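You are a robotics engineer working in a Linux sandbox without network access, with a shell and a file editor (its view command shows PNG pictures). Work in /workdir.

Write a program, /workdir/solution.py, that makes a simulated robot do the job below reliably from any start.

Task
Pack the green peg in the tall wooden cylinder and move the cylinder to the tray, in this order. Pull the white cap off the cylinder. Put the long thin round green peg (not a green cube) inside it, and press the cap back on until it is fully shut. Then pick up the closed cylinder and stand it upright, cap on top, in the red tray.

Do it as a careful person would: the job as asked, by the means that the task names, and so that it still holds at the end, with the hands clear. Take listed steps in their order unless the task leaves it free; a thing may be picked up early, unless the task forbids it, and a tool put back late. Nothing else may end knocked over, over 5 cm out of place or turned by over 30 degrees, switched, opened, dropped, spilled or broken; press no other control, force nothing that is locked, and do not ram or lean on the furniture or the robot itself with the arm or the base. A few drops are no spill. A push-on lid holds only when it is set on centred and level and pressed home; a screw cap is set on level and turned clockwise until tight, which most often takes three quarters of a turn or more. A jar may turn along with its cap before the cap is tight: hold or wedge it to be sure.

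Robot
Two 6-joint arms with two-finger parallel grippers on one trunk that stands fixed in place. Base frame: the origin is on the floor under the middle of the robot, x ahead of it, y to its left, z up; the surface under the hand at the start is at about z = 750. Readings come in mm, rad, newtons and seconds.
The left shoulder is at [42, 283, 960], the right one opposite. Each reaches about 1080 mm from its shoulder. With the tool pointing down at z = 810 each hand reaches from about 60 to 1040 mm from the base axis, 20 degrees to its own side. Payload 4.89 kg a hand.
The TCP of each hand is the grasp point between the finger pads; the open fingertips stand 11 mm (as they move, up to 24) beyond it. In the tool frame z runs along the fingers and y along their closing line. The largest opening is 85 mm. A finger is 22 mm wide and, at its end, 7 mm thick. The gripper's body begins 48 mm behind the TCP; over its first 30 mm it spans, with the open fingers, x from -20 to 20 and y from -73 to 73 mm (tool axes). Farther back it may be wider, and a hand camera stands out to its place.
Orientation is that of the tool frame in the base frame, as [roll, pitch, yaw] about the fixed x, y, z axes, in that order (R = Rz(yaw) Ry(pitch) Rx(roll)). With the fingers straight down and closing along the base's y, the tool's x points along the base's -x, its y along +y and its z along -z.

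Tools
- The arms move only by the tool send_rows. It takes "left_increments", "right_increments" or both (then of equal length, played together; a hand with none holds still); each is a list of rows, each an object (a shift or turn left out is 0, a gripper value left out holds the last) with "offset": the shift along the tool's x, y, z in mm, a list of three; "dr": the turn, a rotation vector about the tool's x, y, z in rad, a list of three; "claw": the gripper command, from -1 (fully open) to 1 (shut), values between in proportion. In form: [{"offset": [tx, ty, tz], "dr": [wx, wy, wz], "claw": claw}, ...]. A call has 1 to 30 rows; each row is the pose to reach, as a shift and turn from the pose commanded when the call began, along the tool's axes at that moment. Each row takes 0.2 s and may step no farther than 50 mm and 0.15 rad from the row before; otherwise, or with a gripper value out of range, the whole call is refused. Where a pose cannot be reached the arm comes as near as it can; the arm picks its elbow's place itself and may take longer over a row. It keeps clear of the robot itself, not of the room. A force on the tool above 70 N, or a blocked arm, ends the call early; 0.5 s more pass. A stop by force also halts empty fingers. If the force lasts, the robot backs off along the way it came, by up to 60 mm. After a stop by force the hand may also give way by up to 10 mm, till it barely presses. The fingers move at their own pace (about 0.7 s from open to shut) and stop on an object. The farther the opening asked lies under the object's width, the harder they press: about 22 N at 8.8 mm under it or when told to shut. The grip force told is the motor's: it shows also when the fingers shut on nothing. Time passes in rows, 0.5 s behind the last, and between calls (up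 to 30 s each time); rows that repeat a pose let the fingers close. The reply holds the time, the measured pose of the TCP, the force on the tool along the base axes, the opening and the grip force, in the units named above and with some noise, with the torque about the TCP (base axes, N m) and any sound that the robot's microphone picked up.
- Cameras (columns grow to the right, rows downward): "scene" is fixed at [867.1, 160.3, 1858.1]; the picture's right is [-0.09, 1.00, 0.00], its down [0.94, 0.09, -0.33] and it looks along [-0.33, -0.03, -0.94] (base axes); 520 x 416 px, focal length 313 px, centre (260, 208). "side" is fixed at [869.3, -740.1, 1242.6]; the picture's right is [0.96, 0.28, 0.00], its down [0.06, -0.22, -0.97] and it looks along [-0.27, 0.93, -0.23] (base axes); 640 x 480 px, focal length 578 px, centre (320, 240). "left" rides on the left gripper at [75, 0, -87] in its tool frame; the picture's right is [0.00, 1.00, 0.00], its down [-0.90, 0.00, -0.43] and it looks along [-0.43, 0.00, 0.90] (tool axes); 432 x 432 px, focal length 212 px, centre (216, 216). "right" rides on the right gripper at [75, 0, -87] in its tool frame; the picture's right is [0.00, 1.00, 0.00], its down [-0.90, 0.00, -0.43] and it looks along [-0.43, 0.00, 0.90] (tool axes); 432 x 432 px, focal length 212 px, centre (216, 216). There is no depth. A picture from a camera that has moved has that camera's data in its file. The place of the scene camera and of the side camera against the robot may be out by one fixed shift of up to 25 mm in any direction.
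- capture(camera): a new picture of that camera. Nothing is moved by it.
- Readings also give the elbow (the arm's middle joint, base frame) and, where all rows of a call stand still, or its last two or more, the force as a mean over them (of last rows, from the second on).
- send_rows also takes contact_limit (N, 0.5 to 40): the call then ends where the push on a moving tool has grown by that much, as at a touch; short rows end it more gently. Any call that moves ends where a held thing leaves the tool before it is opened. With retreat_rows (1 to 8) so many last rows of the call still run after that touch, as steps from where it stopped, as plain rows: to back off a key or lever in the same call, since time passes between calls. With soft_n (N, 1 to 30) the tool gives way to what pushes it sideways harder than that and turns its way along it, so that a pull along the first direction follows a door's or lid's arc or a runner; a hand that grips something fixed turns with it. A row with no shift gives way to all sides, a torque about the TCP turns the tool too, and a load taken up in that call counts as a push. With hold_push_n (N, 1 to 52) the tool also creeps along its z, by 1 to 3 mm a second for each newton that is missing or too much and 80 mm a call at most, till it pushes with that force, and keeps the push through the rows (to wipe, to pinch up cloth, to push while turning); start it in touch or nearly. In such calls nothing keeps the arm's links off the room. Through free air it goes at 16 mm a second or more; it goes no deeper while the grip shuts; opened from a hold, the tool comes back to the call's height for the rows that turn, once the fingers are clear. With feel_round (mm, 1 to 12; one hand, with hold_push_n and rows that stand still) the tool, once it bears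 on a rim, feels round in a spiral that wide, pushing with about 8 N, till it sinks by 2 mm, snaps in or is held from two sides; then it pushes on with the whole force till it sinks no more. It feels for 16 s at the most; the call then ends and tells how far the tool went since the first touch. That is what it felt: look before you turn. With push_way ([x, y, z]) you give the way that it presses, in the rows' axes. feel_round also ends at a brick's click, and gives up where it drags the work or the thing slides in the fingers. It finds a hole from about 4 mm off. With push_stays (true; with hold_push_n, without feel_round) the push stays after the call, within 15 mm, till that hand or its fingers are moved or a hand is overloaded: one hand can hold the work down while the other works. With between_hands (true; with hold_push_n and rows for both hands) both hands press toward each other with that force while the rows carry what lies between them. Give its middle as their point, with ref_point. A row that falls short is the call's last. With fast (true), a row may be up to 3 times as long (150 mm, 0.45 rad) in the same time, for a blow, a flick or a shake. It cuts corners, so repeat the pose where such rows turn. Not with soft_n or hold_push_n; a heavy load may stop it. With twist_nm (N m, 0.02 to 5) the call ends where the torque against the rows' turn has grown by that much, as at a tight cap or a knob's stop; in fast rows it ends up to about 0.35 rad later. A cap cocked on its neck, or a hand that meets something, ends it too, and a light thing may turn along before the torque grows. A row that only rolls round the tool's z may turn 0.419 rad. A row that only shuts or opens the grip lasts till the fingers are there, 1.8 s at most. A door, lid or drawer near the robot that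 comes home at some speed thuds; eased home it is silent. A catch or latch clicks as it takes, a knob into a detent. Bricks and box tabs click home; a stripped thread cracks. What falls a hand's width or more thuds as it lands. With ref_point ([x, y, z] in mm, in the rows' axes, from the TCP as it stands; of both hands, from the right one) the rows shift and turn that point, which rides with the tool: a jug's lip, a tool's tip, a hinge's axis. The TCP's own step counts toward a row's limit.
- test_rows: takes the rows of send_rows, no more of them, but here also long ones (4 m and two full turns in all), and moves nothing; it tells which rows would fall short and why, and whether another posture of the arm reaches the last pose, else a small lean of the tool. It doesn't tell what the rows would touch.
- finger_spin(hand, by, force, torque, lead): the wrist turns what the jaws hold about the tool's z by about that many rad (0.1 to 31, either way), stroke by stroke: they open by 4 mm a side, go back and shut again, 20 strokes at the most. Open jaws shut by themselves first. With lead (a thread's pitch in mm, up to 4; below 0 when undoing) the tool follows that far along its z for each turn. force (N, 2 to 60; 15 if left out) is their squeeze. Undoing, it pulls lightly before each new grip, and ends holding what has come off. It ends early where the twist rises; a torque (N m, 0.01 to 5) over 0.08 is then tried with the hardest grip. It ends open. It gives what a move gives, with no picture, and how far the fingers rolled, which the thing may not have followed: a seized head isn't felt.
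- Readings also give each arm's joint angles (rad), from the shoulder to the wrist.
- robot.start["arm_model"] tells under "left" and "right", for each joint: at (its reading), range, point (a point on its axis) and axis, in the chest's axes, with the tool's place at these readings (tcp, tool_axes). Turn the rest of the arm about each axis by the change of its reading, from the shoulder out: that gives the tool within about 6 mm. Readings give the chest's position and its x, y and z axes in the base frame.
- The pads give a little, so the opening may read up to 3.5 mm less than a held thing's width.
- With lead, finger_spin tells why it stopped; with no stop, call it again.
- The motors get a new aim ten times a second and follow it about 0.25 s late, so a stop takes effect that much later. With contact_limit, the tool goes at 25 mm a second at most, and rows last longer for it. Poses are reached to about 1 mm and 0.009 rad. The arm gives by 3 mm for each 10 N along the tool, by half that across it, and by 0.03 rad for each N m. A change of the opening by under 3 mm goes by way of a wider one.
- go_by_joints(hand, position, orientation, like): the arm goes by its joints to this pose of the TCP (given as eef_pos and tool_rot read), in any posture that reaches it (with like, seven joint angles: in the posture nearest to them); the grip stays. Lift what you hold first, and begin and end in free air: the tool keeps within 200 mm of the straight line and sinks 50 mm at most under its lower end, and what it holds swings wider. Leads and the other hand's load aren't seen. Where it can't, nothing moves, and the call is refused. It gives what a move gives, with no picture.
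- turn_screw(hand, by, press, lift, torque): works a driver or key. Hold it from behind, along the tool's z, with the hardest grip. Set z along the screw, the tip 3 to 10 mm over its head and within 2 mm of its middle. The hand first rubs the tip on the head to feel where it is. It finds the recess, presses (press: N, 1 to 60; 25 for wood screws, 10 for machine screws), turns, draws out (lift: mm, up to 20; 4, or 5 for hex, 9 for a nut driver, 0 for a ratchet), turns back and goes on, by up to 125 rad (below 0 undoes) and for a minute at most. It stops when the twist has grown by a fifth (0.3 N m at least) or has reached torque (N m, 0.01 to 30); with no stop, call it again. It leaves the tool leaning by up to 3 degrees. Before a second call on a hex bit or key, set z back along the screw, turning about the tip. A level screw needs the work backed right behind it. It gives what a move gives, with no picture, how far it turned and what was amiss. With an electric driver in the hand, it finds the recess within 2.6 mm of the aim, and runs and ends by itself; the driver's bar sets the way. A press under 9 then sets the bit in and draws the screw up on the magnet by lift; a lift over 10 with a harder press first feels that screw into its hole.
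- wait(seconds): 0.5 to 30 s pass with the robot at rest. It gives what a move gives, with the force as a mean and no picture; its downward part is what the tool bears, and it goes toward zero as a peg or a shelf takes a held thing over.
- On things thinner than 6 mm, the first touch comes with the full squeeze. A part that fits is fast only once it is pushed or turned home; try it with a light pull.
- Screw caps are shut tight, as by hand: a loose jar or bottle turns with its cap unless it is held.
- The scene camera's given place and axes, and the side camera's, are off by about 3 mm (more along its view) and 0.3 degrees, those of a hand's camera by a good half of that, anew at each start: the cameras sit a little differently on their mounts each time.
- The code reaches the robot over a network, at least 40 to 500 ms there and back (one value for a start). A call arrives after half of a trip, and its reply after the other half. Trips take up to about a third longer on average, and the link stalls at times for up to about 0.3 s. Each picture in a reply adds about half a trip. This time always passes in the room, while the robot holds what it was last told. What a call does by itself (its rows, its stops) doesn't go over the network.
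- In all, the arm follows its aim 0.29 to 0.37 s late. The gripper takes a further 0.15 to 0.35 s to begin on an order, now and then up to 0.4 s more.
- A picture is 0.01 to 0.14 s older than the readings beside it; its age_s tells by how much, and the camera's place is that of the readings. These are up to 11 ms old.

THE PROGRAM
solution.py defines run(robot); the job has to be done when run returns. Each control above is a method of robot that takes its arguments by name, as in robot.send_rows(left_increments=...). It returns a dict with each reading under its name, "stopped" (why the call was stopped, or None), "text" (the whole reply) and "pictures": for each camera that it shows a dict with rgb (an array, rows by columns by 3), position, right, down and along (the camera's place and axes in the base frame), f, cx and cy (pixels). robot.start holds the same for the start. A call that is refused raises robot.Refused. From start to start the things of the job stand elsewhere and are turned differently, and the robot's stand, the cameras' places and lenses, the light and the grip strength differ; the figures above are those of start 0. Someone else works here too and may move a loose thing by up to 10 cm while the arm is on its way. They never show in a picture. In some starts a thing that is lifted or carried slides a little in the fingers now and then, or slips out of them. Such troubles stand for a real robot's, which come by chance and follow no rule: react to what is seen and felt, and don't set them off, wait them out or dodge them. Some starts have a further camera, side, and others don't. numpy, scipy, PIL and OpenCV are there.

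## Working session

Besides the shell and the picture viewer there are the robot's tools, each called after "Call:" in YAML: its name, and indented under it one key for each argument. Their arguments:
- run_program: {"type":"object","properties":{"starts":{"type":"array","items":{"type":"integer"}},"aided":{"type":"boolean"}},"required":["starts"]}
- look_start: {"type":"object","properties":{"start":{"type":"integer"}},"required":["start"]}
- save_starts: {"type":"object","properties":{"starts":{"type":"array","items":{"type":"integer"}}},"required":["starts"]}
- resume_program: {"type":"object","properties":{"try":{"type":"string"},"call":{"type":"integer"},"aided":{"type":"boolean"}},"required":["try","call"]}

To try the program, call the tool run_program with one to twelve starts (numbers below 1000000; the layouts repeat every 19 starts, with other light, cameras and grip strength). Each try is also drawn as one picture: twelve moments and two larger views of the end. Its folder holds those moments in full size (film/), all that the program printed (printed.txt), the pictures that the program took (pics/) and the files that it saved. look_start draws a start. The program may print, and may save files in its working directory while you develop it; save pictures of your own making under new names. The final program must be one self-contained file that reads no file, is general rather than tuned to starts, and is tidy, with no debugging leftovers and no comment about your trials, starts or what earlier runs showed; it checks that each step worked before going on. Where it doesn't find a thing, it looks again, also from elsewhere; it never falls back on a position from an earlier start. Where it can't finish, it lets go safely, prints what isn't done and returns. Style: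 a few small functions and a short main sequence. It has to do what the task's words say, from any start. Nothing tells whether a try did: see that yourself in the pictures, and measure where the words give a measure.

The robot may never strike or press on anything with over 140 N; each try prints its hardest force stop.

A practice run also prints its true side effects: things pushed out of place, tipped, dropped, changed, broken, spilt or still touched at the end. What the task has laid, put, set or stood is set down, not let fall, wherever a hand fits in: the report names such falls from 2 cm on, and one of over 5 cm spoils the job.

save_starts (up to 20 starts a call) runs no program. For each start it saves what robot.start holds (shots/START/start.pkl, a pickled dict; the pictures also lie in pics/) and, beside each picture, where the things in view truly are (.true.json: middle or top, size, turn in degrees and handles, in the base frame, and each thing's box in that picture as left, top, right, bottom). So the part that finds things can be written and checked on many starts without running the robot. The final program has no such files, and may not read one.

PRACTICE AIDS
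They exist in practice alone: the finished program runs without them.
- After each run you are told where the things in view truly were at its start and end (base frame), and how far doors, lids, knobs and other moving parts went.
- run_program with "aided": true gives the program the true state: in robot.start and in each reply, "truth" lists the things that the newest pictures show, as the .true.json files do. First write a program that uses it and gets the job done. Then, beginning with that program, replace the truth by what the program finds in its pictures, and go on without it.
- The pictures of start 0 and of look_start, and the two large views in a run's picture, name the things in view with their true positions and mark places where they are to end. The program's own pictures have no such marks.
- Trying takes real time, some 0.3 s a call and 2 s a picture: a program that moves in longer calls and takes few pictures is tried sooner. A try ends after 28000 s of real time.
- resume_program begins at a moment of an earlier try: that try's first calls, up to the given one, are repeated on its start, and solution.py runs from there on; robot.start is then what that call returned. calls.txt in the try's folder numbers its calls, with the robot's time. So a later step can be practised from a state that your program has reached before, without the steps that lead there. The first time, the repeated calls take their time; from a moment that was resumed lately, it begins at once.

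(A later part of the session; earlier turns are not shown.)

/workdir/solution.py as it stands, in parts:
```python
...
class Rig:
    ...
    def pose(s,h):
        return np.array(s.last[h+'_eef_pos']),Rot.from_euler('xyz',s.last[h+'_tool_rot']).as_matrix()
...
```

View /workdir/runs/002_start14/film.png

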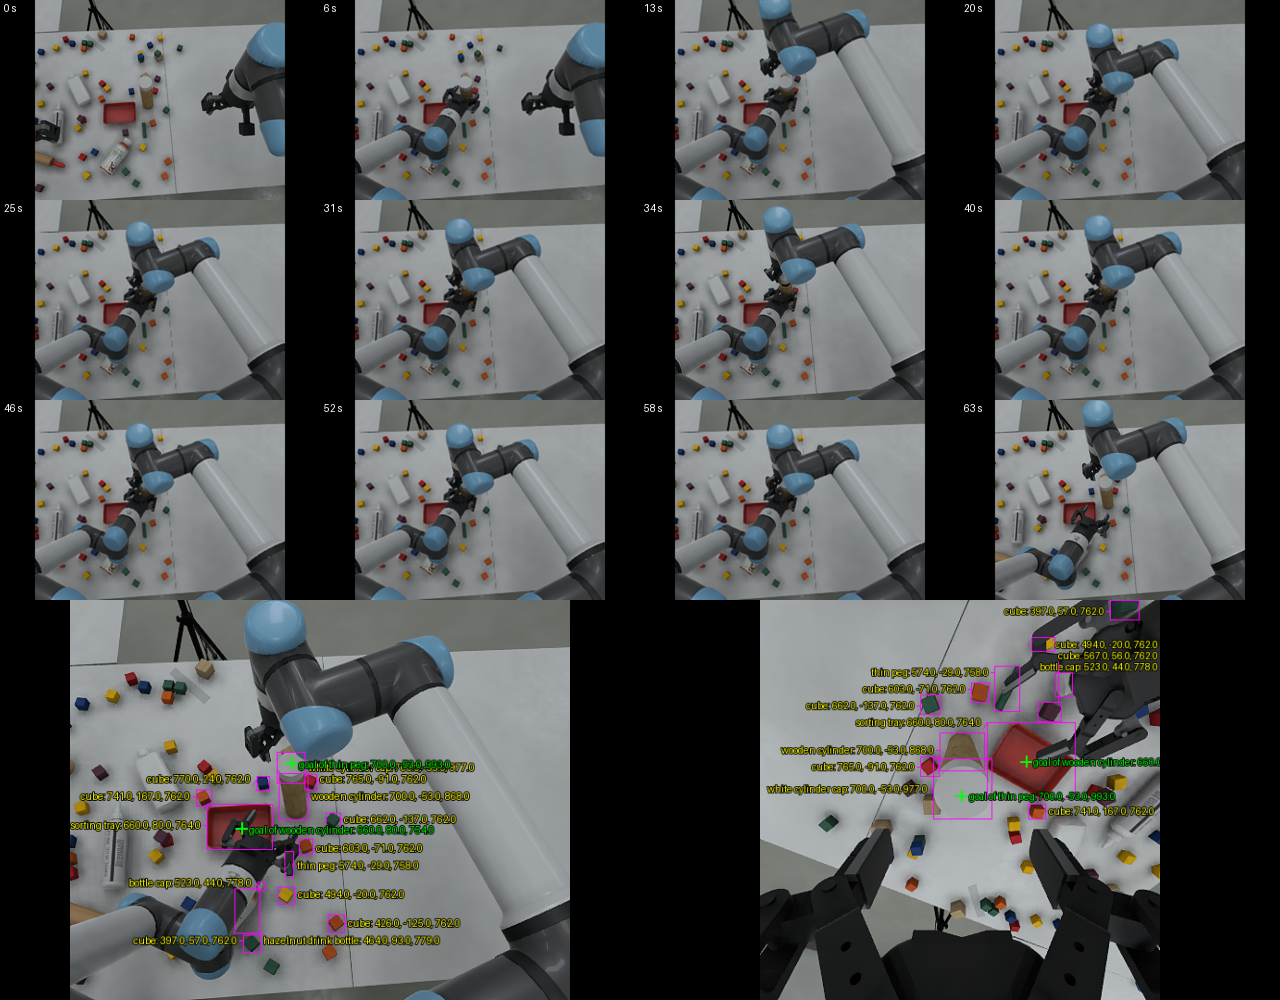

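```bash
cd /workdir/runs/002_start14; python3 -c "
from PIL import Image
im=Image.new('RGB',(1500,900))
im.paste(Image.open('pics/025_side.png').crop((360,180,510,440)).resize((519,900),Image.LANCZOS),(0,0))
im.paste(Image.open('pics/043_side.png').crop((360,180,510,440)).resize((519,900),Image.LANCZOS),(520,0))
im.paste(Image.open('pics/027_left.png'),(1050,0))
im.save('/workdir/my/a.png')"; grep -o "{'name': 'white cylinder cap[^}]*}" printed.txt; grep -n "^-- 24" -A22 printed.txt | tail -8
```

```text
{'name': 'white cylinder cap', 'centre': [700.0, -53.0, 977.0], 'size': [53.0, 53.0, 27.0], 'yaw': -74.0, 'tilt': 0, 'foot_top_z': [963.0, 990.0]}
{'name': 'white cylinder cap', 'centre': [699.0, -54.0, 1039.0], 'size': [53.0, 53.0, 27.0], 'yaw': -75.0, 'tilt': 0, 'foot_top_z': [1026.0, 1053.0]}
{'name': 'white cylinder cap', 'centre': [701.0, -53.0, 977.0], 'size': [53.0, 53.0, 27.0], 'yaw': -74.0, 'tilt': 0, 'foot_top_z': [963.0, 990.0]}
361--- 25 move right t 46.2 stopped None []
362-      left_eef_pos: [700.0, -53.1, 900.2]
363-      left_tool_rot: [3.133, 1.129, 2.67]
364-      left_contact_force: [0.5, -0.1, 0.1]
365-      left_mean force: [0.06, 0.33, -0.32]
366-      left_ft_torque: [-0.07, 0.01, -0.02]
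367-      left_grip_width: 50.9
368-      left_gripper_force: 40.5
```

View /workdir/my/a.png

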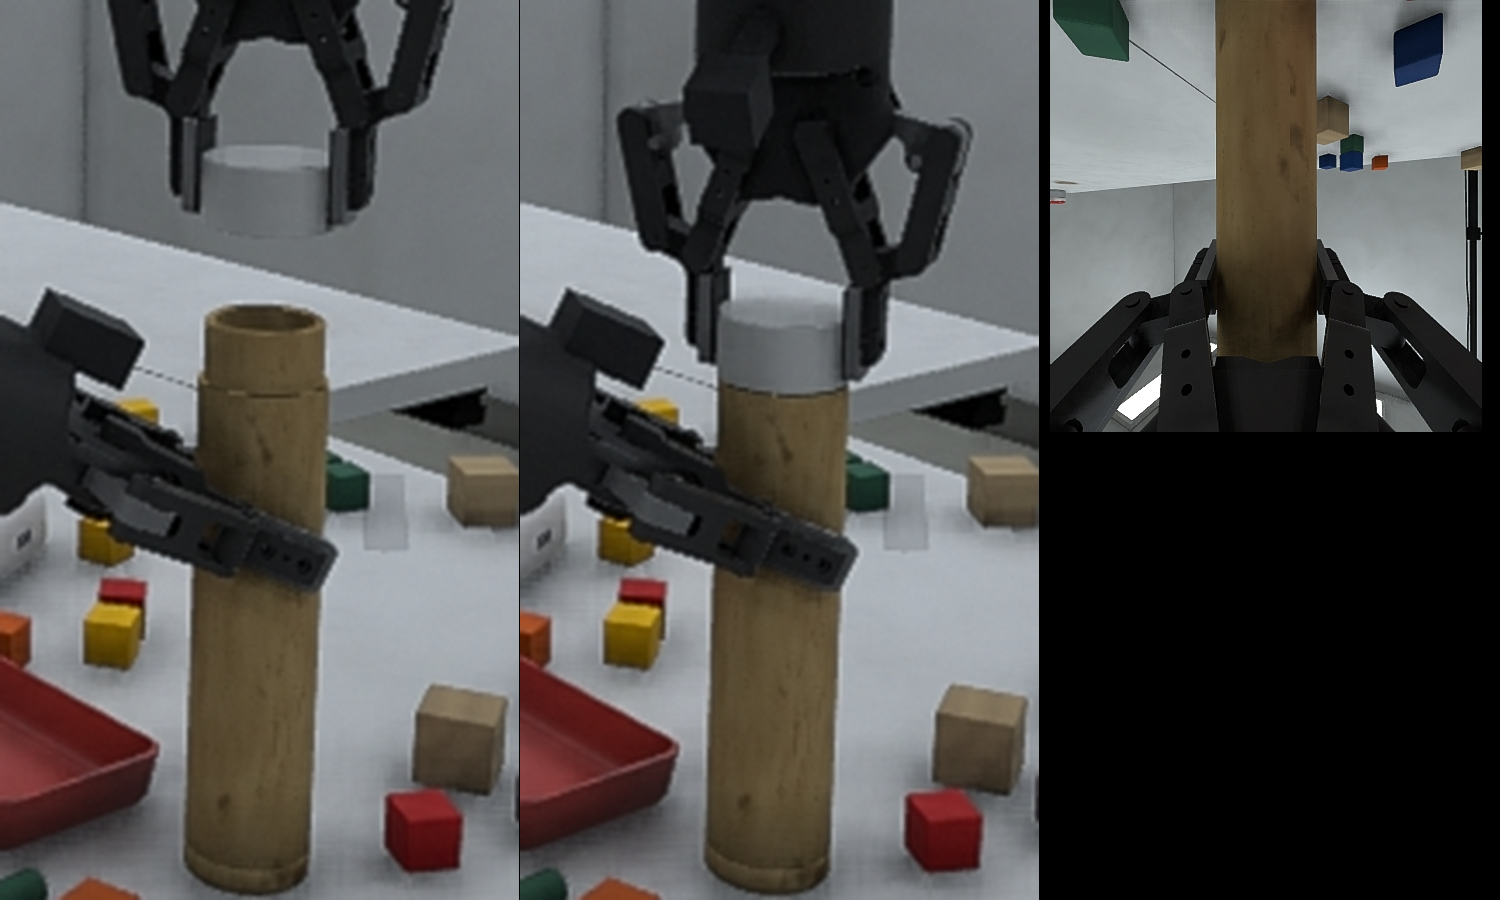

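```bash
cd /workdir/runs/002_start14; python3 -c "
from PIL import Image
im=Image.open('pics/025_side.png').resize((1600,1200),Image.LANCZOS).point(lambda v:255*(v/255)**0.6)
im.save('/workdir/my/a.png')"; cat pics/027_left.json
```

```text
{"position": [601.5, -4.1, 869.9], "right": [0.445, 0.8956, 0.005], "down": [-0.0041, -0.0035, 1.0], "along": [0.8956, -0.445, 0.0021], "f": 211.9, "cx": 216.0, "cy": 216.0, "age_s": 0.03}
```

View /workdir/my/a.png

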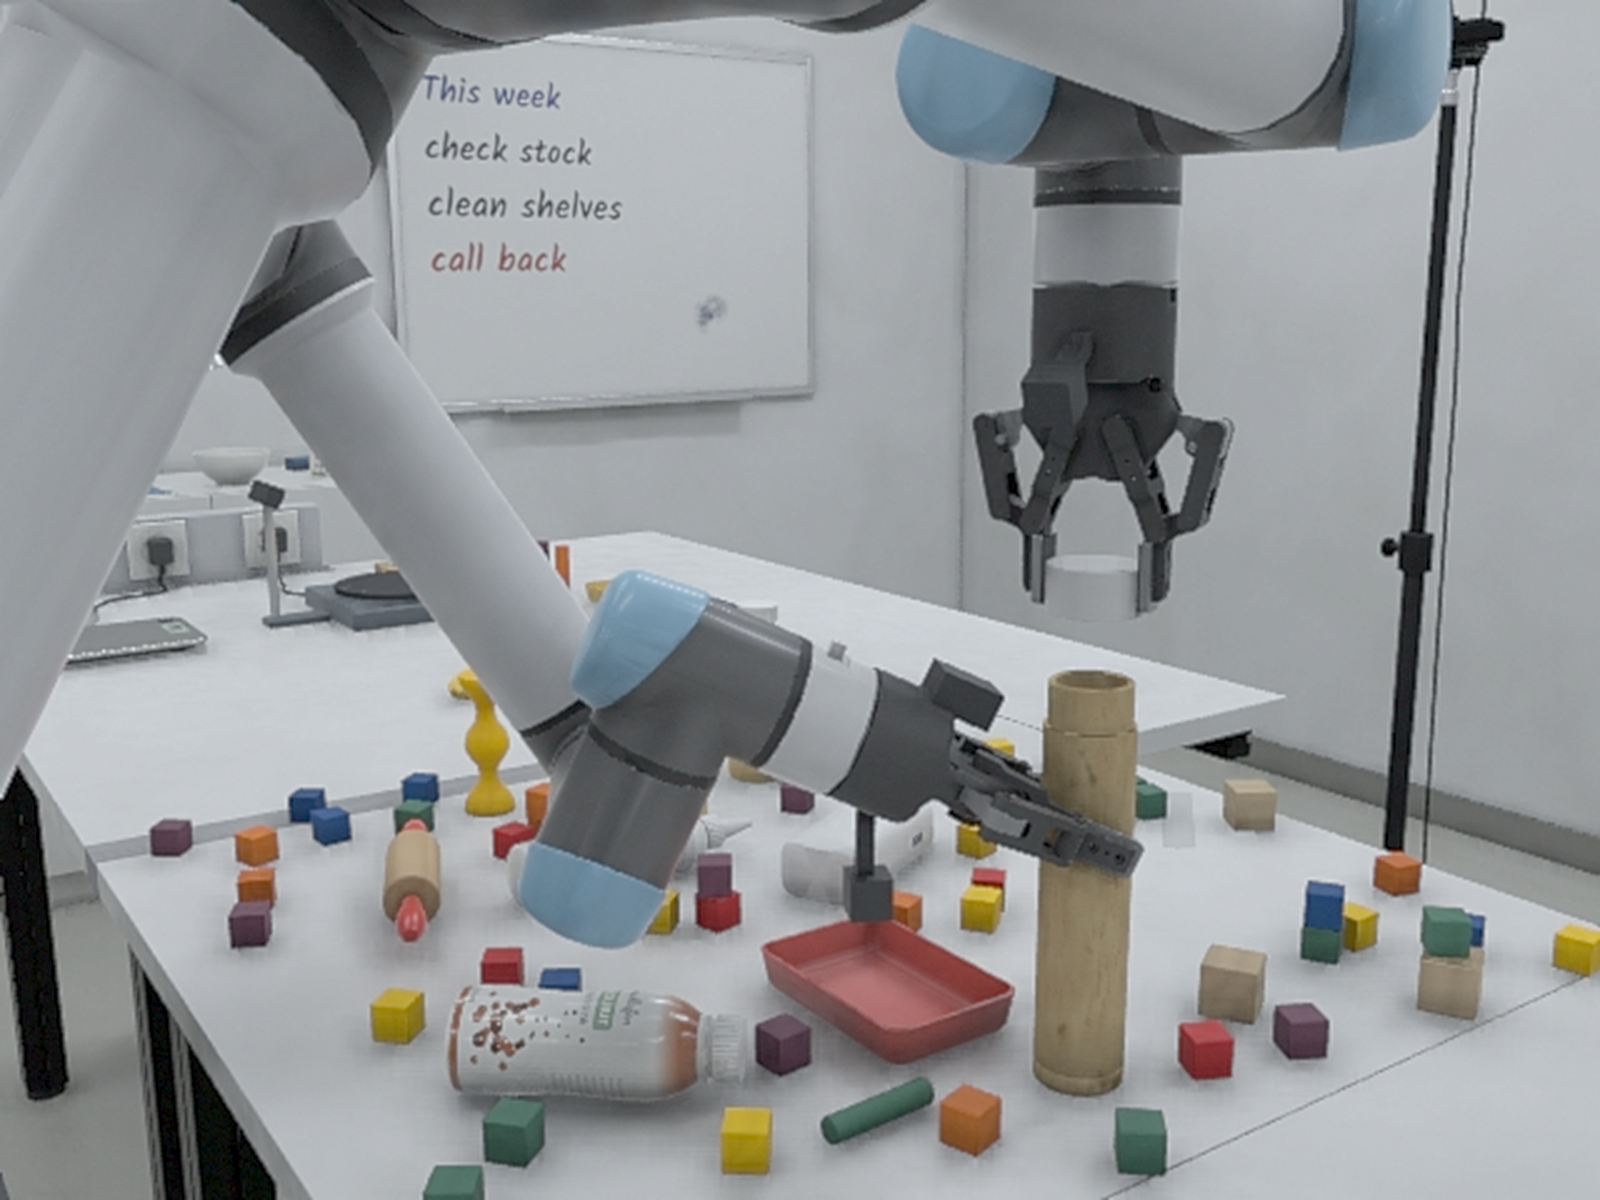

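```bash
cd /workdir/dev; cat > lib1.py <<'EOF'
import numpy as np, pickle, time, re
from scipy.spatial.transform import Rotation as Rot
np.set_printoptions(precision=1,suppress=True,linewidth=200)
UP=np.array([0,0,1.])
def frame(head,lean):
    return Rot.from_euler('z',head).as_matrix()@Rot.from_euler('y',-lean).as_matrix()@np.diag([-1.,1,-1])
def way(h): return np.array([np.cos(h),np.sin(h),0])
class Arm:
    def __init__(s,robot,side):
        s.robot,s.side=robot,side; s.model=robot.start['arm_model'][side]
        s.base=np.array(s.model['point'][0][:2]); s.read(robot.start); s.aim=s.pose
    def read(s,r):
        h=s.side
        s.pose=np.array(r[h+'_eef_pos']),Rot.from_euler('xyz',r[h+'_tool_rot']).as_matrix()
        s.width=r[h+'_grip_width']; s.force=np.array(r.get(h+'_mean force',r[h+'_contact_force'])); s.reply=r
    def heading(s,c):
        d=np.array(c[:2])-s.base; return np.arctan2(d[1],d[0])+np.arcsin(137/np.hypot(*d))
    def move(s,p=None,R=None,opening=None,step=40,hold=2,tag='',**kw):
        P,Q=s.aim
        p=P if p is None else np.array(p,float); R=Q if R is None else R
        d=Q.T@(p-P); w=Rot.from_matrix(Q.T@R).as_rotvec()
        n=int(max(1,np.ceil(np.linalg.norm(d)/step),np.ceil(np.linalg.norm(w)/.13)))
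        if n+hold>30:
            r=s.move((P+p)/2,Q@Rot.from_rotvec(w/2).as_matrix(),opening,step,0,tag,**kw)
            return r if r['stopped'] else s.move(p,R,opening,step,hold,tag,**kw)
        rows=[dict(offset=(d*k/n).tolist(),dr=(w*k/n).tolist()) for k in list(range(1,n+1))+[n]*hold]
        if opening is not None:
            for r in rows:r['claw']=1-2*opening/85
        r=s.robot.send_rows(**{s.side+'_increments':rows},**kw); s.read(r)
        s.aim=s.pose if r['stopped'] or 'hold_push_n' in kw else (p,R)
        extra=[l for l in r['text'].split('\n') if not re.match('left|right|chest|time',l)]
        print('%6.1f'%r['time'],s.side[0],tag,s.pose[0],'err',s.pose[0]-p,'%.3f'%Rot.from_matrix(R.T@s.pose[1]).magnitude(),'F',s.force,'w',s.width,r[s.side+'_gripper_force'],extra)
        return r
    def shift(s,d,**kw): return s.move(s.aim[0]+d,**kw)
def snap(robot,c,name=None):
    r=robot.capture(camera=c)
    if name: pickle.dump(r,open(name+'.pkl','wb'))
    return r
KNOWN={}
def see(r,*names):
    for t in r.get('truth',[]):
        KNOWN[t['name']]=t
        if t['name'] in('wooden cylinder','thin peg','white cylinder cap','tray red'): print('      T',t['name'],t.get('centre',t.get('top')),t.get('tilt'),t['yaw'])
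EOF
cat > e2.py <<'EOF'
def pos(n): t=KNOWN[n]; return np.array(t.get('centre',t.get('top')))
def run(robot):
    L,R=Arm(robot,'left'),Arm(robot,'right')
    see(robot.start)
    spot=pos('thin peg')+[122,-28,0]; spot[2]=900
    R.move([420,-350,1150],frame(.3,0))
    def grab():
        c=pos('wooden cylinder');h=L.heading(c);p=np.r_[c[:2],900]
        L.move(p-200*way(h)+200*UP,frame(h,1.13),85)
        L.move(p-200*way(h)+30*UP)
        see(snap(robot,'left'))
        c=pos('wooden cylinder');h=L.heading(c);p=np.r_[c[:2],900]
        L.move(p-80*way(h),frame(h,1.13))
        see(snap(robot,'left'))
        c=pos('wooden cylinder');p=np.r_[c[:2],900]
        L.move(p-3*way(h),step=20)
        L.move(opening=0,tag='grip cyl')
    def carry(p):
        L.shift(80*UP,step=20,tag='lift')
        h=L.heading(p)
        L.move(np.r_[p[:2],980]-3*way(h),frame(h,1.13),step=25,tag='carry')
        see(snap(robot,'scene'))
        L.shift(-50*UP,step=20)
        L.shift(-45*UP,step=5,contact_limit=3,tag='set')
    grab()
    carry(spot)
    see(snap(robot,'left'))
    hold=L.aim
    c=pos('wooden cylinder')
    R.move(np.r_[c[:2],1080],frame(L.heading(c)+.9,0))
    see(snap(robot,'right'))
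    R.move(np.r_[c[:2],987],step=20)
    R.move(opening=0,tag='grip cap')
    seat=R.aim
    R.shift(36*UP,step=3,tag='pull')
    R.shift(50*UP)
    R.move([480,-380,1080],tag='park')
    see(snap(robot,'right','cap'))
    L.move(opening=85)
    h=L.heading(c)
    L.shift(-100*way(h))
    p=pos('thin peg')
    L.shift(150*UP)
    L.move(p+[0,0,200],frame(0,0),36)
    see(snap(robot,'left'))
    p=pos('thin peg');a=np.radians(KNOWN['thin peg']['yaw']+90);a=(a+np.pi/2)%np.pi-np.pi/2
    L.move(p+[0,0,70],frame(a,0))
    see(snap(robot,'left'))
    p=pos('thin peg')
    L.move(np.r_[p[:2],777],step=6,contact_limit=8)
    L.move(opening=0,tag='grip peg')
    L.shift(200*UP,tag='lift')
    see(snap(robot,'left'))
    c=pos('wooden cylinder')
    top=np.r_[c[:2],1050]-18*way(h)
    L.move(top-100*way(h)+20*UP,frame(h,np.pi/2))
    see(snap(robot,'left'))
    L.move(top)
    see(snap(robot,'left'));see(snap(robot,'side'))
    L.shift(-46*UP,step=5,contact_limit=3)
    see(snap(robot,'left'));see(snap(robot,'side'))
    L.move(opening=40,tag='drop')
    L.shift(-120*way(h)+20*UP)
    L.move(hold[0]-100*way(h),hold[1],85)
    see(snap(robot,'left'))
    L.move(*hold,step=20)
    L.move(opening=0,tag='grip cyl')
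    R.move(seat[0]+80*UP,seat[1])
    see(snap(robot,'right'))
    R.move(seat[0]+35*UP)
    R.move(seat[0]-3*UP,step=3,contact_limit=5,tag='cap on')
    R.move(hold_push_n=22,hold=8,tag='press')
    R.move(opening=85)
    R.shift(80*UP)
    see(snap(robot,'right'))
    R.move([420,-350,1150],frame(.3,0))
    see(snap(robot,'scene'))
    carry(pos('tray red'))
    L.move(opening=85)
    L.shift(-100*way(L.heading(L.aim[0])))
    L.shift(150*UP)
    see(snap(robot,'scene'))
EOF
cat lib1.py e2.py > ../solution.py
```

```text
(no output)
```

Call:
run_program:
  starts: [0]
  aided: true

```text
start 0: the program ran to its end; ended at 110 s after 66 calls; force stops 0; side effects: none; picture: runs/003_start0/film.png
truly, at the start (base frame, mm): wooden cylinder middle [968.0, 99.0, 868.0], turned -57.0 degrees; thin peg middle [524.0, -29.0, 758.0], turned -87.0 degrees; tray red top [610.0, 80.0, 754.0], turned 90.0 degrees
truly, at the end (base frame, mm): wooden cylinder middle [609.0, 81.0, 872.0], turned -66.0 degrees; thin peg middle [614.0, 78.0, 797.0], turned -97.0 degrees; tray red top [610.0, 80.0, 754.0], turned 90.0 degrees; white cylinder cap middle [609.0, 81.0, 981.0], turned -67.0 degrees; bottle cap middle [473.0, 44.0, 778.0], turned -129.0 degrees; hazelnut drink bottle middle [414.0, 93.0, 779.0], turned -129.0 degrees; cube middle [517.0, 56.0, 762.0], turned 96.0 degrees; cube middle [590.0, 253.0, 787.0], turned 148.0 degrees; cube middle [439.0, 192.0, 762.0], turned 148.0 degrees; sorting tray middle [610.0, 80.0, 764.0], turned 90.0 degrees; cube middle [444.0, -20.0, 762.0], turned 141.0 degrees; cube middle [591.0, 251.0, 762.0], turned 103.0 degrees; cube middle [422.0, 243.0, 762.0], turned 147.0 degrees; cube middle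 [553.0, 270.0, 762.0], turned 132.0 degrees; cube middle [347.0, 57.0, 762.0], turned 130.0 degrees; cube middle [691.0, 167.0, 762.0], turned 115.0 degrees
0, -60.0, 793.0] 0 -106.0
      T tray red [610.0, 80.0, 754.0] None 90.0
      T white cylinder cap [645.0, -58.0, 1057.0] 0 -75.0
  84.4 r  [ 648.   -57.7 1019.3] err [ 1.  -0.7 -2.7] 0.008 F [ 0.4  0.1 -0.3] w 52.7 21.3 []
  86.3 r cap on [ 647.8  -56.2 1006.7] err [ 0.8  0.8 22.7] 0.008 F [ 0.1 -0.7  0.5] w 52.7 21.7 ["stopped in row 7 (right hand): the force on the tool changed by as much as was asked; the commanded pose now lies on the row's line, as far along as the tool got"]
  88.8 r press [648.5 -56.2 982. ] err [  0.7   0.  -24.7] 0.009 F [1.5 1.6 7.6] w 52.7 21.8 ['heard: snap']
  91.4 r  [648.8 -55.8 982. ] err [0.3 0.4 0. ] 0.002 F [0.1 0.  0. ] w 85.1 0.1 []
  93.0 r  [ 649.5  -56.8 1053.4] err [ 1.  -0.6 -8.6] 0.002 F [-0.2 -0.3  0.8] w 85.1 0.0 []
      T wooden cylinder [647.0, -57.0, 868.0] 0 -75.0
      T thin peg [651.0, -60.0, 793.0] 0 -106.0
      T tray red [610.0, 80.0, 754.0] None 90.0
      T white cylinder cap [647.0, -57.0, 977.0] 0 -76.0
  96.2 r  [ 419.  -350.8 1144.6] err [-1.  -0.8 -5.4] 0.008 F [-1.  -0.7 -0.1] w 85.1 0.1 []
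      T wooden cylinder [647.0, -57.0, 868.0] 0 -75.0
      T thin peg [651.0, -60.0, 793.0] 0 -106.0
      T tray red [610.0, 80.0, 754.0] None 90.0
      T white cylinder cap [647.0, -57.0, 977.0] 0 -76.0
  98.3 l lift [641.3 -54.8 981.1] err [-2.7  0.7  0.4] 0.008 F [ 0.3 -0.2 -1.1] w 51.0 21.7 []
 100.6 l carry [606.1  81.6 980.6] err [-1.1  0.6  0.6] 0.009 F [-0.3  0.3 -1.3] w 51.0 21.6 []
      T wooden cylinder [610.0, 80.0, 948.0] 1 -66.0
      T thin peg [614.0, 77.0, 873.0] 1 -97.0
      T tray red [610.0, 80.0, 754.0] None 90.0
      T white cylinder cap [611.0, 80.0, 1057.0] 1 -67.0
 102.5 l  [605.8  82.3 930.5] err [-1.4  1.3  0.5] 0.009 F [ 0.1  0.  -1.2] w 51.0 21.7 []
 104.5 l set [605.9  82.3 904.6] err [-1.3  1.3 19.6] 0.005 F [ 0.8 -0.4  1.4] w 51.0 21.3 ["stopped in row 7 (left hand): the force on the tool changed by as much as was asked; the commanded pose now lies on the row's line, as far along as the tool got"]
 106.5 l  [605.8  82.3 904.6] err [-0.1  0.   0. ] 0.000 F [-0.1 -0.   0.1] w 85.3 0.0 []
 108.2 l  [511.2 116.1 906.9] err [-0.4  0.6  2.3] 0.000 F [-1.2  0.   0.2] w 85.3 0.0 []
 110.1 l  [ 512.4  113.9 1056.5] err [ 0.8 -1.6  1.9] 0.000 F [ 0.5 -0.3 -0. ] w 85.3 0.1 []
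      T wooden cylinder [609.0, 81.0, 872.0] 0 -66.0
      T thin peg [614.0, 78.0, 797.0] 0 -97.0
      T tray red [610.0, 80.0, 754.0] None 90.0
      T white cylinder cap [609.0, 81.0, 981.0] 0 -67.0
```

```bash
cd /workdir/runs; cat $(ls -d * | tail -1)/printed.txt | cut -c1-260
```

```text
      T wooden cylinder [968.0, 99.0, 868.0] 0 -57.0
      T thin peg [524.0, -29.0, 758.0] 90 -87.0
      T tray red [610.0, 80.0, 754.0] None 90.0
   2.8 r  [ 420.4 -349.  1147.9] err [ 0.4  1.  -2.1] 0.003 F [ 0.3 -0.7 -0.5] w 85.2 0.0 []
   6.1 l  [ 772.4  136.5 1098.4] err [ 0.5 -1.7 -1.6] 0.003 F [ 0.2 -0.1  1. ] w 85.0 0.1 []
   8.2 l  [772.  136.7 931.1] err [ 0.1 -1.5  1.1] 0.003 F [-0.1  0.1 -0.4] w 85.0 0.1 []
      T wooden cylinder [968.0, 99.0, 868.0] 0 -57.0
      T thin peg [524.0, -29.0, 758.0] 90 -87.0
      T tray red [610.0, 80.0, 754.0] None 90.0
      T white cylinder cap [968.0, 99.0, 977.0] 0 -57.0
  10.3 l  [888.9 114.  900.4] err [-0.6 -0.7  0.4] 0.003 F [ 1.  -0.2  0.1] w 85.0 0.0 []
      T wooden cylinder [968.0, 99.0, 868.0] 0 -57.0
      T thin peg [524.0, -29.0, 758.0] 90 -87.0
      T tray red [610.0, 80.0, 754.0] None 90.0
      T white cylinder cap [968.0, 99.0, 977.0] 0 -57.0
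  12.3 l  [964.7  98.7 900.8] err [-0.4 -0.9  0.8] 0.003 F [ 0.9 -0.1  0. ] w 85.0 0.0 []
  14.9 l grip cyl [964.7  98.8 901. ] err [-0.4 -0.8  1. ] 0.005 F [-0.1 -0.   0.1] w 51.1 21.3 []
  16.9 l lift [965.6  98.7 980.6] err [ 0.5 -0.9  0.6] 0.003 F [-0.5 -0.2 -0.8] w 51.1 21.7 []
  21.0 l carry [643.4 -55.3 980. ] err [0.  0.3 0. ] 0.004 F [-0.6 -0.1 -1.1] w 51.1 21.2 []
      T wooden cylinder [647.0, -57.0, 947.0] 0 -75.0
      T thin peg [524.0, -29.0, 758.0] 90 -87.0
      T tray red [610.0, 80.0, 754.0] None 90.0
      T white cylinder cap [646.0, -57.0, 1056.0] 0 -75.0
  22.9 l  [642.7 -55.5 929.9] err [-0.7  0.1 -0.1] 0.004 F [-0.2 -0.1 -1.2] w 51.1 21.4 []
  25.2 l set [644.  -55.5 900.7] err [ 0.6  0.1 15.7] 0.006 F [0.8 0.7 1. ] w 51.1 20.9 ["stopped in row 9 (left hand): the force on the tool changed by as much as was asked; the commanded pose now lies on the row's line, as far along as the tool got"]
      T wooden cylinder [647.0, -57.0, 868.0] 0 -75.0
      T thin peg [524.0, -29.0, 758.0] 90 -87.0
      T tray red [610.0, 80.0, 754.0] None 90.0
      T white cylinder cap [647.0, -57.0, 977.0] 0 -75.0
  28.5 r  [ 647.5  -55.6 1077.2] err [ 0.5  1.4 -2.8] 0.004 F [0.4 0.7 0.2] w 85.2 0.1 []
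      T wooden cylinder [646.0, -57.0, 868.0] 0 -75.0
      T thin peg [524.0, -29.0, 758.0] 90 -87.0
      T tray red [610.0, 80.0, 754.0] None 90.0
      T white cylinder cap [646.0, -58.0, 977.0] 0 -75.0
  30.7 r  [648.2 -55.4 983.8] err [ 1.2  1.6 -3.2] 0.004 F [ 0.1  0.  -0.3] w 85.2 0.0 []
  33.3 r grip cap [648.7 -56.2 984.3] err [ 1.7  0.8 -2.7] 0.008 F [-0.1 -0.5  1.9] w 52.7 21.2 []
  36.9 r pull [ 646.4  -56.4 1020.1] err [-0.6  0.6 -2.9] 0.008 F [-0.  -0.2  0.1] w 52.7 21.7 ['heard: pop']
  38.4 r  [ 646.5  -56.7 1070.4] err [-0.5  0.3 -2.6] 0.008 F [-0.3  0.1  0.3] w 52.7 22.0 []
  41.5 r park [ 480.4 -378.9 1077.4] err [ 0.4  1.1 -2.6] 0.006 F [-0.5 -0.7 -0.2] w 52.7 21.9 []
      T wooden cylinder [646.0, -57.0, 868.0] 0 -75.0
      T thin peg [524.0, -29.0, 758.0] 90 -87.0
      T tray red [610.0, 80.0, 754.0] None 90.0
      T white cylinder cap [478.0, -380.0, 1070.0] 0 -75.0
  43.6 l  [643.2 -55.5 900.6] err [-0.8  0.  -0.1] 0.003 F [-0.2 -0.1 -0.1] w 85.1 0.1 []
  45.3 l  [554.9  -7.7 900.5] err [-1.4 -0.2 -0.2] 0.003 F [-1.1  0.6  0.2] w 85.1 0.1 []
  47.3 l  [ 555.2   -6.6 1049.6] err [-1.1  0.9 -1.1] 0.005 F [ 0.   0.  -0.1] w 85.1 0.2 []
  50.4 l  [523.6 -30.  958.6] err [-0.4 -1.   0.6] 0.006 F [-0.1  0.  -0.1] w 36.0 0.0 []
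      T wooden cylinder [646.0, -57.0, 868.0] 0 -75.0
      T thin peg [524.0, -29.0, 758.0] 90 -87.0
      T tray red [610.0, 80.0, 754.0] None 90.0
      T white cylinder cap [478.0, -380.0, 1070.0] 0 -75.0
  52.5 l  [523.2 -30.5 827.1] err [-0.8 -1.5 -0.9] 0.011 F [ 0.2 -0.1 -0.3] w 36.0 0.1 []
      T wooden cylinder [646.0, -57.0, 868.0] 0 -75.0
      T thin peg [524.0, -29.0, 758.0] 90 -87.0
      T tray red [610.0, 80.0, 754.0] None 90.0
      T white cylinder cap [478.0, -380.0, 1070.0] 0 -75.0
  55.8 l  [522.8 -29.6 777. ] err [-1.2 -0.6  0. ] 0.011 F [-0.2 -0.3 -0. ] w 36.0 0.1 []
  57.7 l grip peg [522.8 -29.6 777.1] err [-1.2 -0.6  0.1] 0.011 F [ 0.1 -0.1  0.1] w 15.5 21.9 []
  59.8 l lift [524.3 -29.4 976.7] err [ 0.3 -0.4 -0.3] 0.009 F [-0.1  0.2  0.6] w 15.5 22.4 []
      T wooden cylinder [646.0, -57.0, 868.0] 0 -75.0
      T thin peg [525.0, -29.0, 958.0] 90 -87.0
      T tray red [610.0, 80.0, 754.0] None 90.0
      T white cylinder cap [478.0, -380.0, 1070.0] 0 -75.0
  63.7 l  [ 542.7   -1.  1070.5] err [ 0.2 -0.6  0.5] 0.007 F [-0.4 -0.1  0.7] w 15.5 21.8 []
      T wooden cylinder [646.0, -57.0, 868.0] 0 -75.0
      T thin peg [559.0, -10.0, 1071.0] 0 -89.0
      T tray red [610.0, 80.0, 754.0] None 90.0
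      T white cylinder cap [478.0, -380.0, 1070.0] 0 -75.0
  65.5 l  [ 629.8  -49.1 1048.4] err [-0.4 -0.7 -1.6] 0.009 F [ 1.1 -0.5  0.1] w 15.5 21.2 []
      T wooden cylinder [646.0, -57.0, 868.0] 0 -75.0
      T thin peg [647.0, -58.0, 1049.0] 0 -89.0
      T tray red [610.0, 80.0, 754.0] None 90.0
      T white cylinder cap [478.0, -380.0, 1070.0] 0 -75.0
      T wooden cylinder [646.0, -57.0, 868.0] 0 -75.0
      T thin peg [647.0, -58.0, 1049.0] 0 -89.0
      T tray red [610.0, 80.0, 754.0] None 90.0
      T white cylinder cap [478.0, -380.0, 1070.0] 0 -75.0
  68.9 l  [ 630.3  -48.8 1004.2] err [ 0.1 -0.4  0.2] 0.007 F [ 0.2 -0.   0.2] w 15.5 21.8 []
      T wooden cylinder [646.0, -57.0, 868.0] 0 -75.0
      T thin peg [647.0, -58.0, 1005.0] 0 -89.0
      T tray red [610.0, 80.0, 754.0] None 90.0
      T white cylinder cap [478.0, -380.0, 1070.0] 0 -75.0
      T wooden cylinder [646.0, -57.0, 868.0] 0 -75.0
      T thin peg [647.0, -58.0, 1005.0] 0 -89.0
      T tray red [610.0, 80.0, 754.0] None 90.0
      T white cylinder cap [478.0, -380.0, 1070.0] 0 -75.0
  70.8 l drop [ 630.3  -48.8 1004.2] err [ 0.1 -0.4  0.2] 0.007 F [ 0.1  0.  -0. ] w 39.6 0.1 ['heard: thud']
  72.8 l  [ 524.9    9.6 1024.6] err [-0.   0.4  0.6] 0.007 F [-0.7  0.6 -0.1] w 39.6 0.0 []
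  74.7 l  [553.5  -6.8 899.5] err [-2.8  0.7 -1.2] 0.008 F [ 0.3 -0.2 -0.8] w 85.2 0.0 []
      T wooden cylinder [646.0, -57.0, 868.0] 0 -75.0
      T thin peg [651.0, -61.0, 793.0] 0 -106.0
      T tray red [610.0, 80.0, 754.0] None 90.0
      T white cylinder cap [478.0, -380.0, 1070.0] 0 -75.0
  77.0 l  [642.4 -54.3 900.4] err [-1.6  1.2 -0.3] 0.008 F [ 0.7 -0.3 -0.1] w 85.2 0.1 []
  79.6 l grip cyl [642.4 -54.4 900.6] err [-1.6  1.1 -0.1] 0.008 F [-0.1 -0.2 -0.1] w 51.0 21.4 []
  82.7 r  [ 647.3  -57.2 1064.7] err [ 0.3 -0.2 -2.3] 0.006 F [0.4 0.6 0.1] w 52.7 21.5 []
      T wooden cylinder [647.0, -57.0, 868.0] 0 -75.0
      T thin peg [651.0, -60.0, 793.0] 0 -106.0
      T tray red [610.0, 80.0, 754.0] None 90.0
      T white cylinder cap [645.0, -58.0, 1057.0] 0 -75.0
  84.4 r  [ 648.   -57.7 1019.3] err [ 1.  -0.7 -2.7] 0.008 F [ 0.4  0.1 -0.3] w 52.7 21.3 []
  86.3 r cap on [ 647.8  -56.2 1006.7] err [ 0.8  0.8 22.7] 0.008 F [ 0.1 -0.7  0.5] w 52.7 21.7 ["stopped in row 7 (right hand): the force on the tool changed by as much as was asked; the commanded pose now lies on the row's line, as far along as the tool got
  88.8 r press [648.5 -56.2 982. ] err [  0.7   0.  -24.7] 0.009 F [1.5 1.6 7.6] w 52.7 21.8 ['heard: snap']
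  91.4 r  [648.8 -55.8 982. ] err [0.3 0.4 0. ] 0.002 F [0.1 0.  0. ] w 85.1 0.1 []
  93.0 r  [ 649.5  -56.8 1053.4] err [ 1.  -0.6 -8.6] 0.002 F [-0.2 -0.3  0.8] w 85.1 0.0 []
      T wooden cylinder [647.0, -57.0, 868.0] 0 -75.0
      T thin peg [651.0, -60.0, 793.0] 0 -106.0
      T tray red [610.0, 80.0, 754.0] None 90.0
      T white cylinder cap [647.0, -57.0, 977.0] 0 -76.0
  96.2 r  [ 419.  -350.8 1144.6] err [-1.  -0.8 -5.4] 0.008 F [-1.  -0.7 -0.1] w 85.1 0.1 []
      T wooden cylinder [647.0, -57.0, 868.0] 0 -75.0
      T thin peg [651.0, -60.0, 793.0] 0 -106.0
      T tray red [610.0, 80.0, 754.0] None 90.0
      T white cylinder cap [647.0, -57.0, 977.0] 0 -76.0
  98.3 l lift [641.3 -54.8 981.1] err [-2.7  0.7  0.4] 0.008 F [ 0.3 -0.2 -1.1] w 51.0 21.7 []
 100.6 l carry [606.1  81.6 980.6] err [-1.1  0.6  0.6] 0.009 F [-0.3  0.3 -1.3] w 51.0 21.6 []
      T wooden cylinder [610.0, 80.0, 948.0] 1 -66.0
      T thin peg [614.0, 77.0, 873.0] 1 -97.0
      T tray red [610.0, 80.0, 754.0] None 90.0
      T white cylinder cap [611.0, 80.0, 1057.0] 1 -67.0
 102.5 l  [605.8  82.3 930.5] err [-1.4  1.3  0.5] 0.009 F [ 0.1  0.  -1.2] w 51.0 21.7 []
 104.5 l set [605.9  82.3 904.6] err [-1.3  1.3 19.6] 0.005 F [ 0.8 -0.4  1.4] w 51.0 21.3 ["stopped in row 7 (left hand): the force on the tool changed by as much as was asked; the commanded pose now lies on the row's line, as far along as the tool got"]
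 106.5 l  [605.8  82.3 904.6] err [-0.1  0.   0. ] 0.000 F [-0.1 -0.   0.1] w 85.3 0.0 []
 108.2 l  [511.2 116.1 906.9] err [-0.4  0.6  2.3] 0.000 F [-1.2  0.   0.2] w 85.3 0.0 []
 110.1 l  [ 512.4  113.9 1056.5] err [ 0.8 -1.6  1.9] 0.000 F [ 0.5 -0.3 -0. ] w 85.3 0.1 []
      T wooden cylinder [609.0, 81.0, 872.0] 0 -66.0
      T thin peg [614.0, 78.0, 797.0] 0 -97.0
      T tray red [610.0, 80.0, 754.0] None 90.0
      T white cylinder cap [609.0, 81.0, 981.0] 0 -67.0
```

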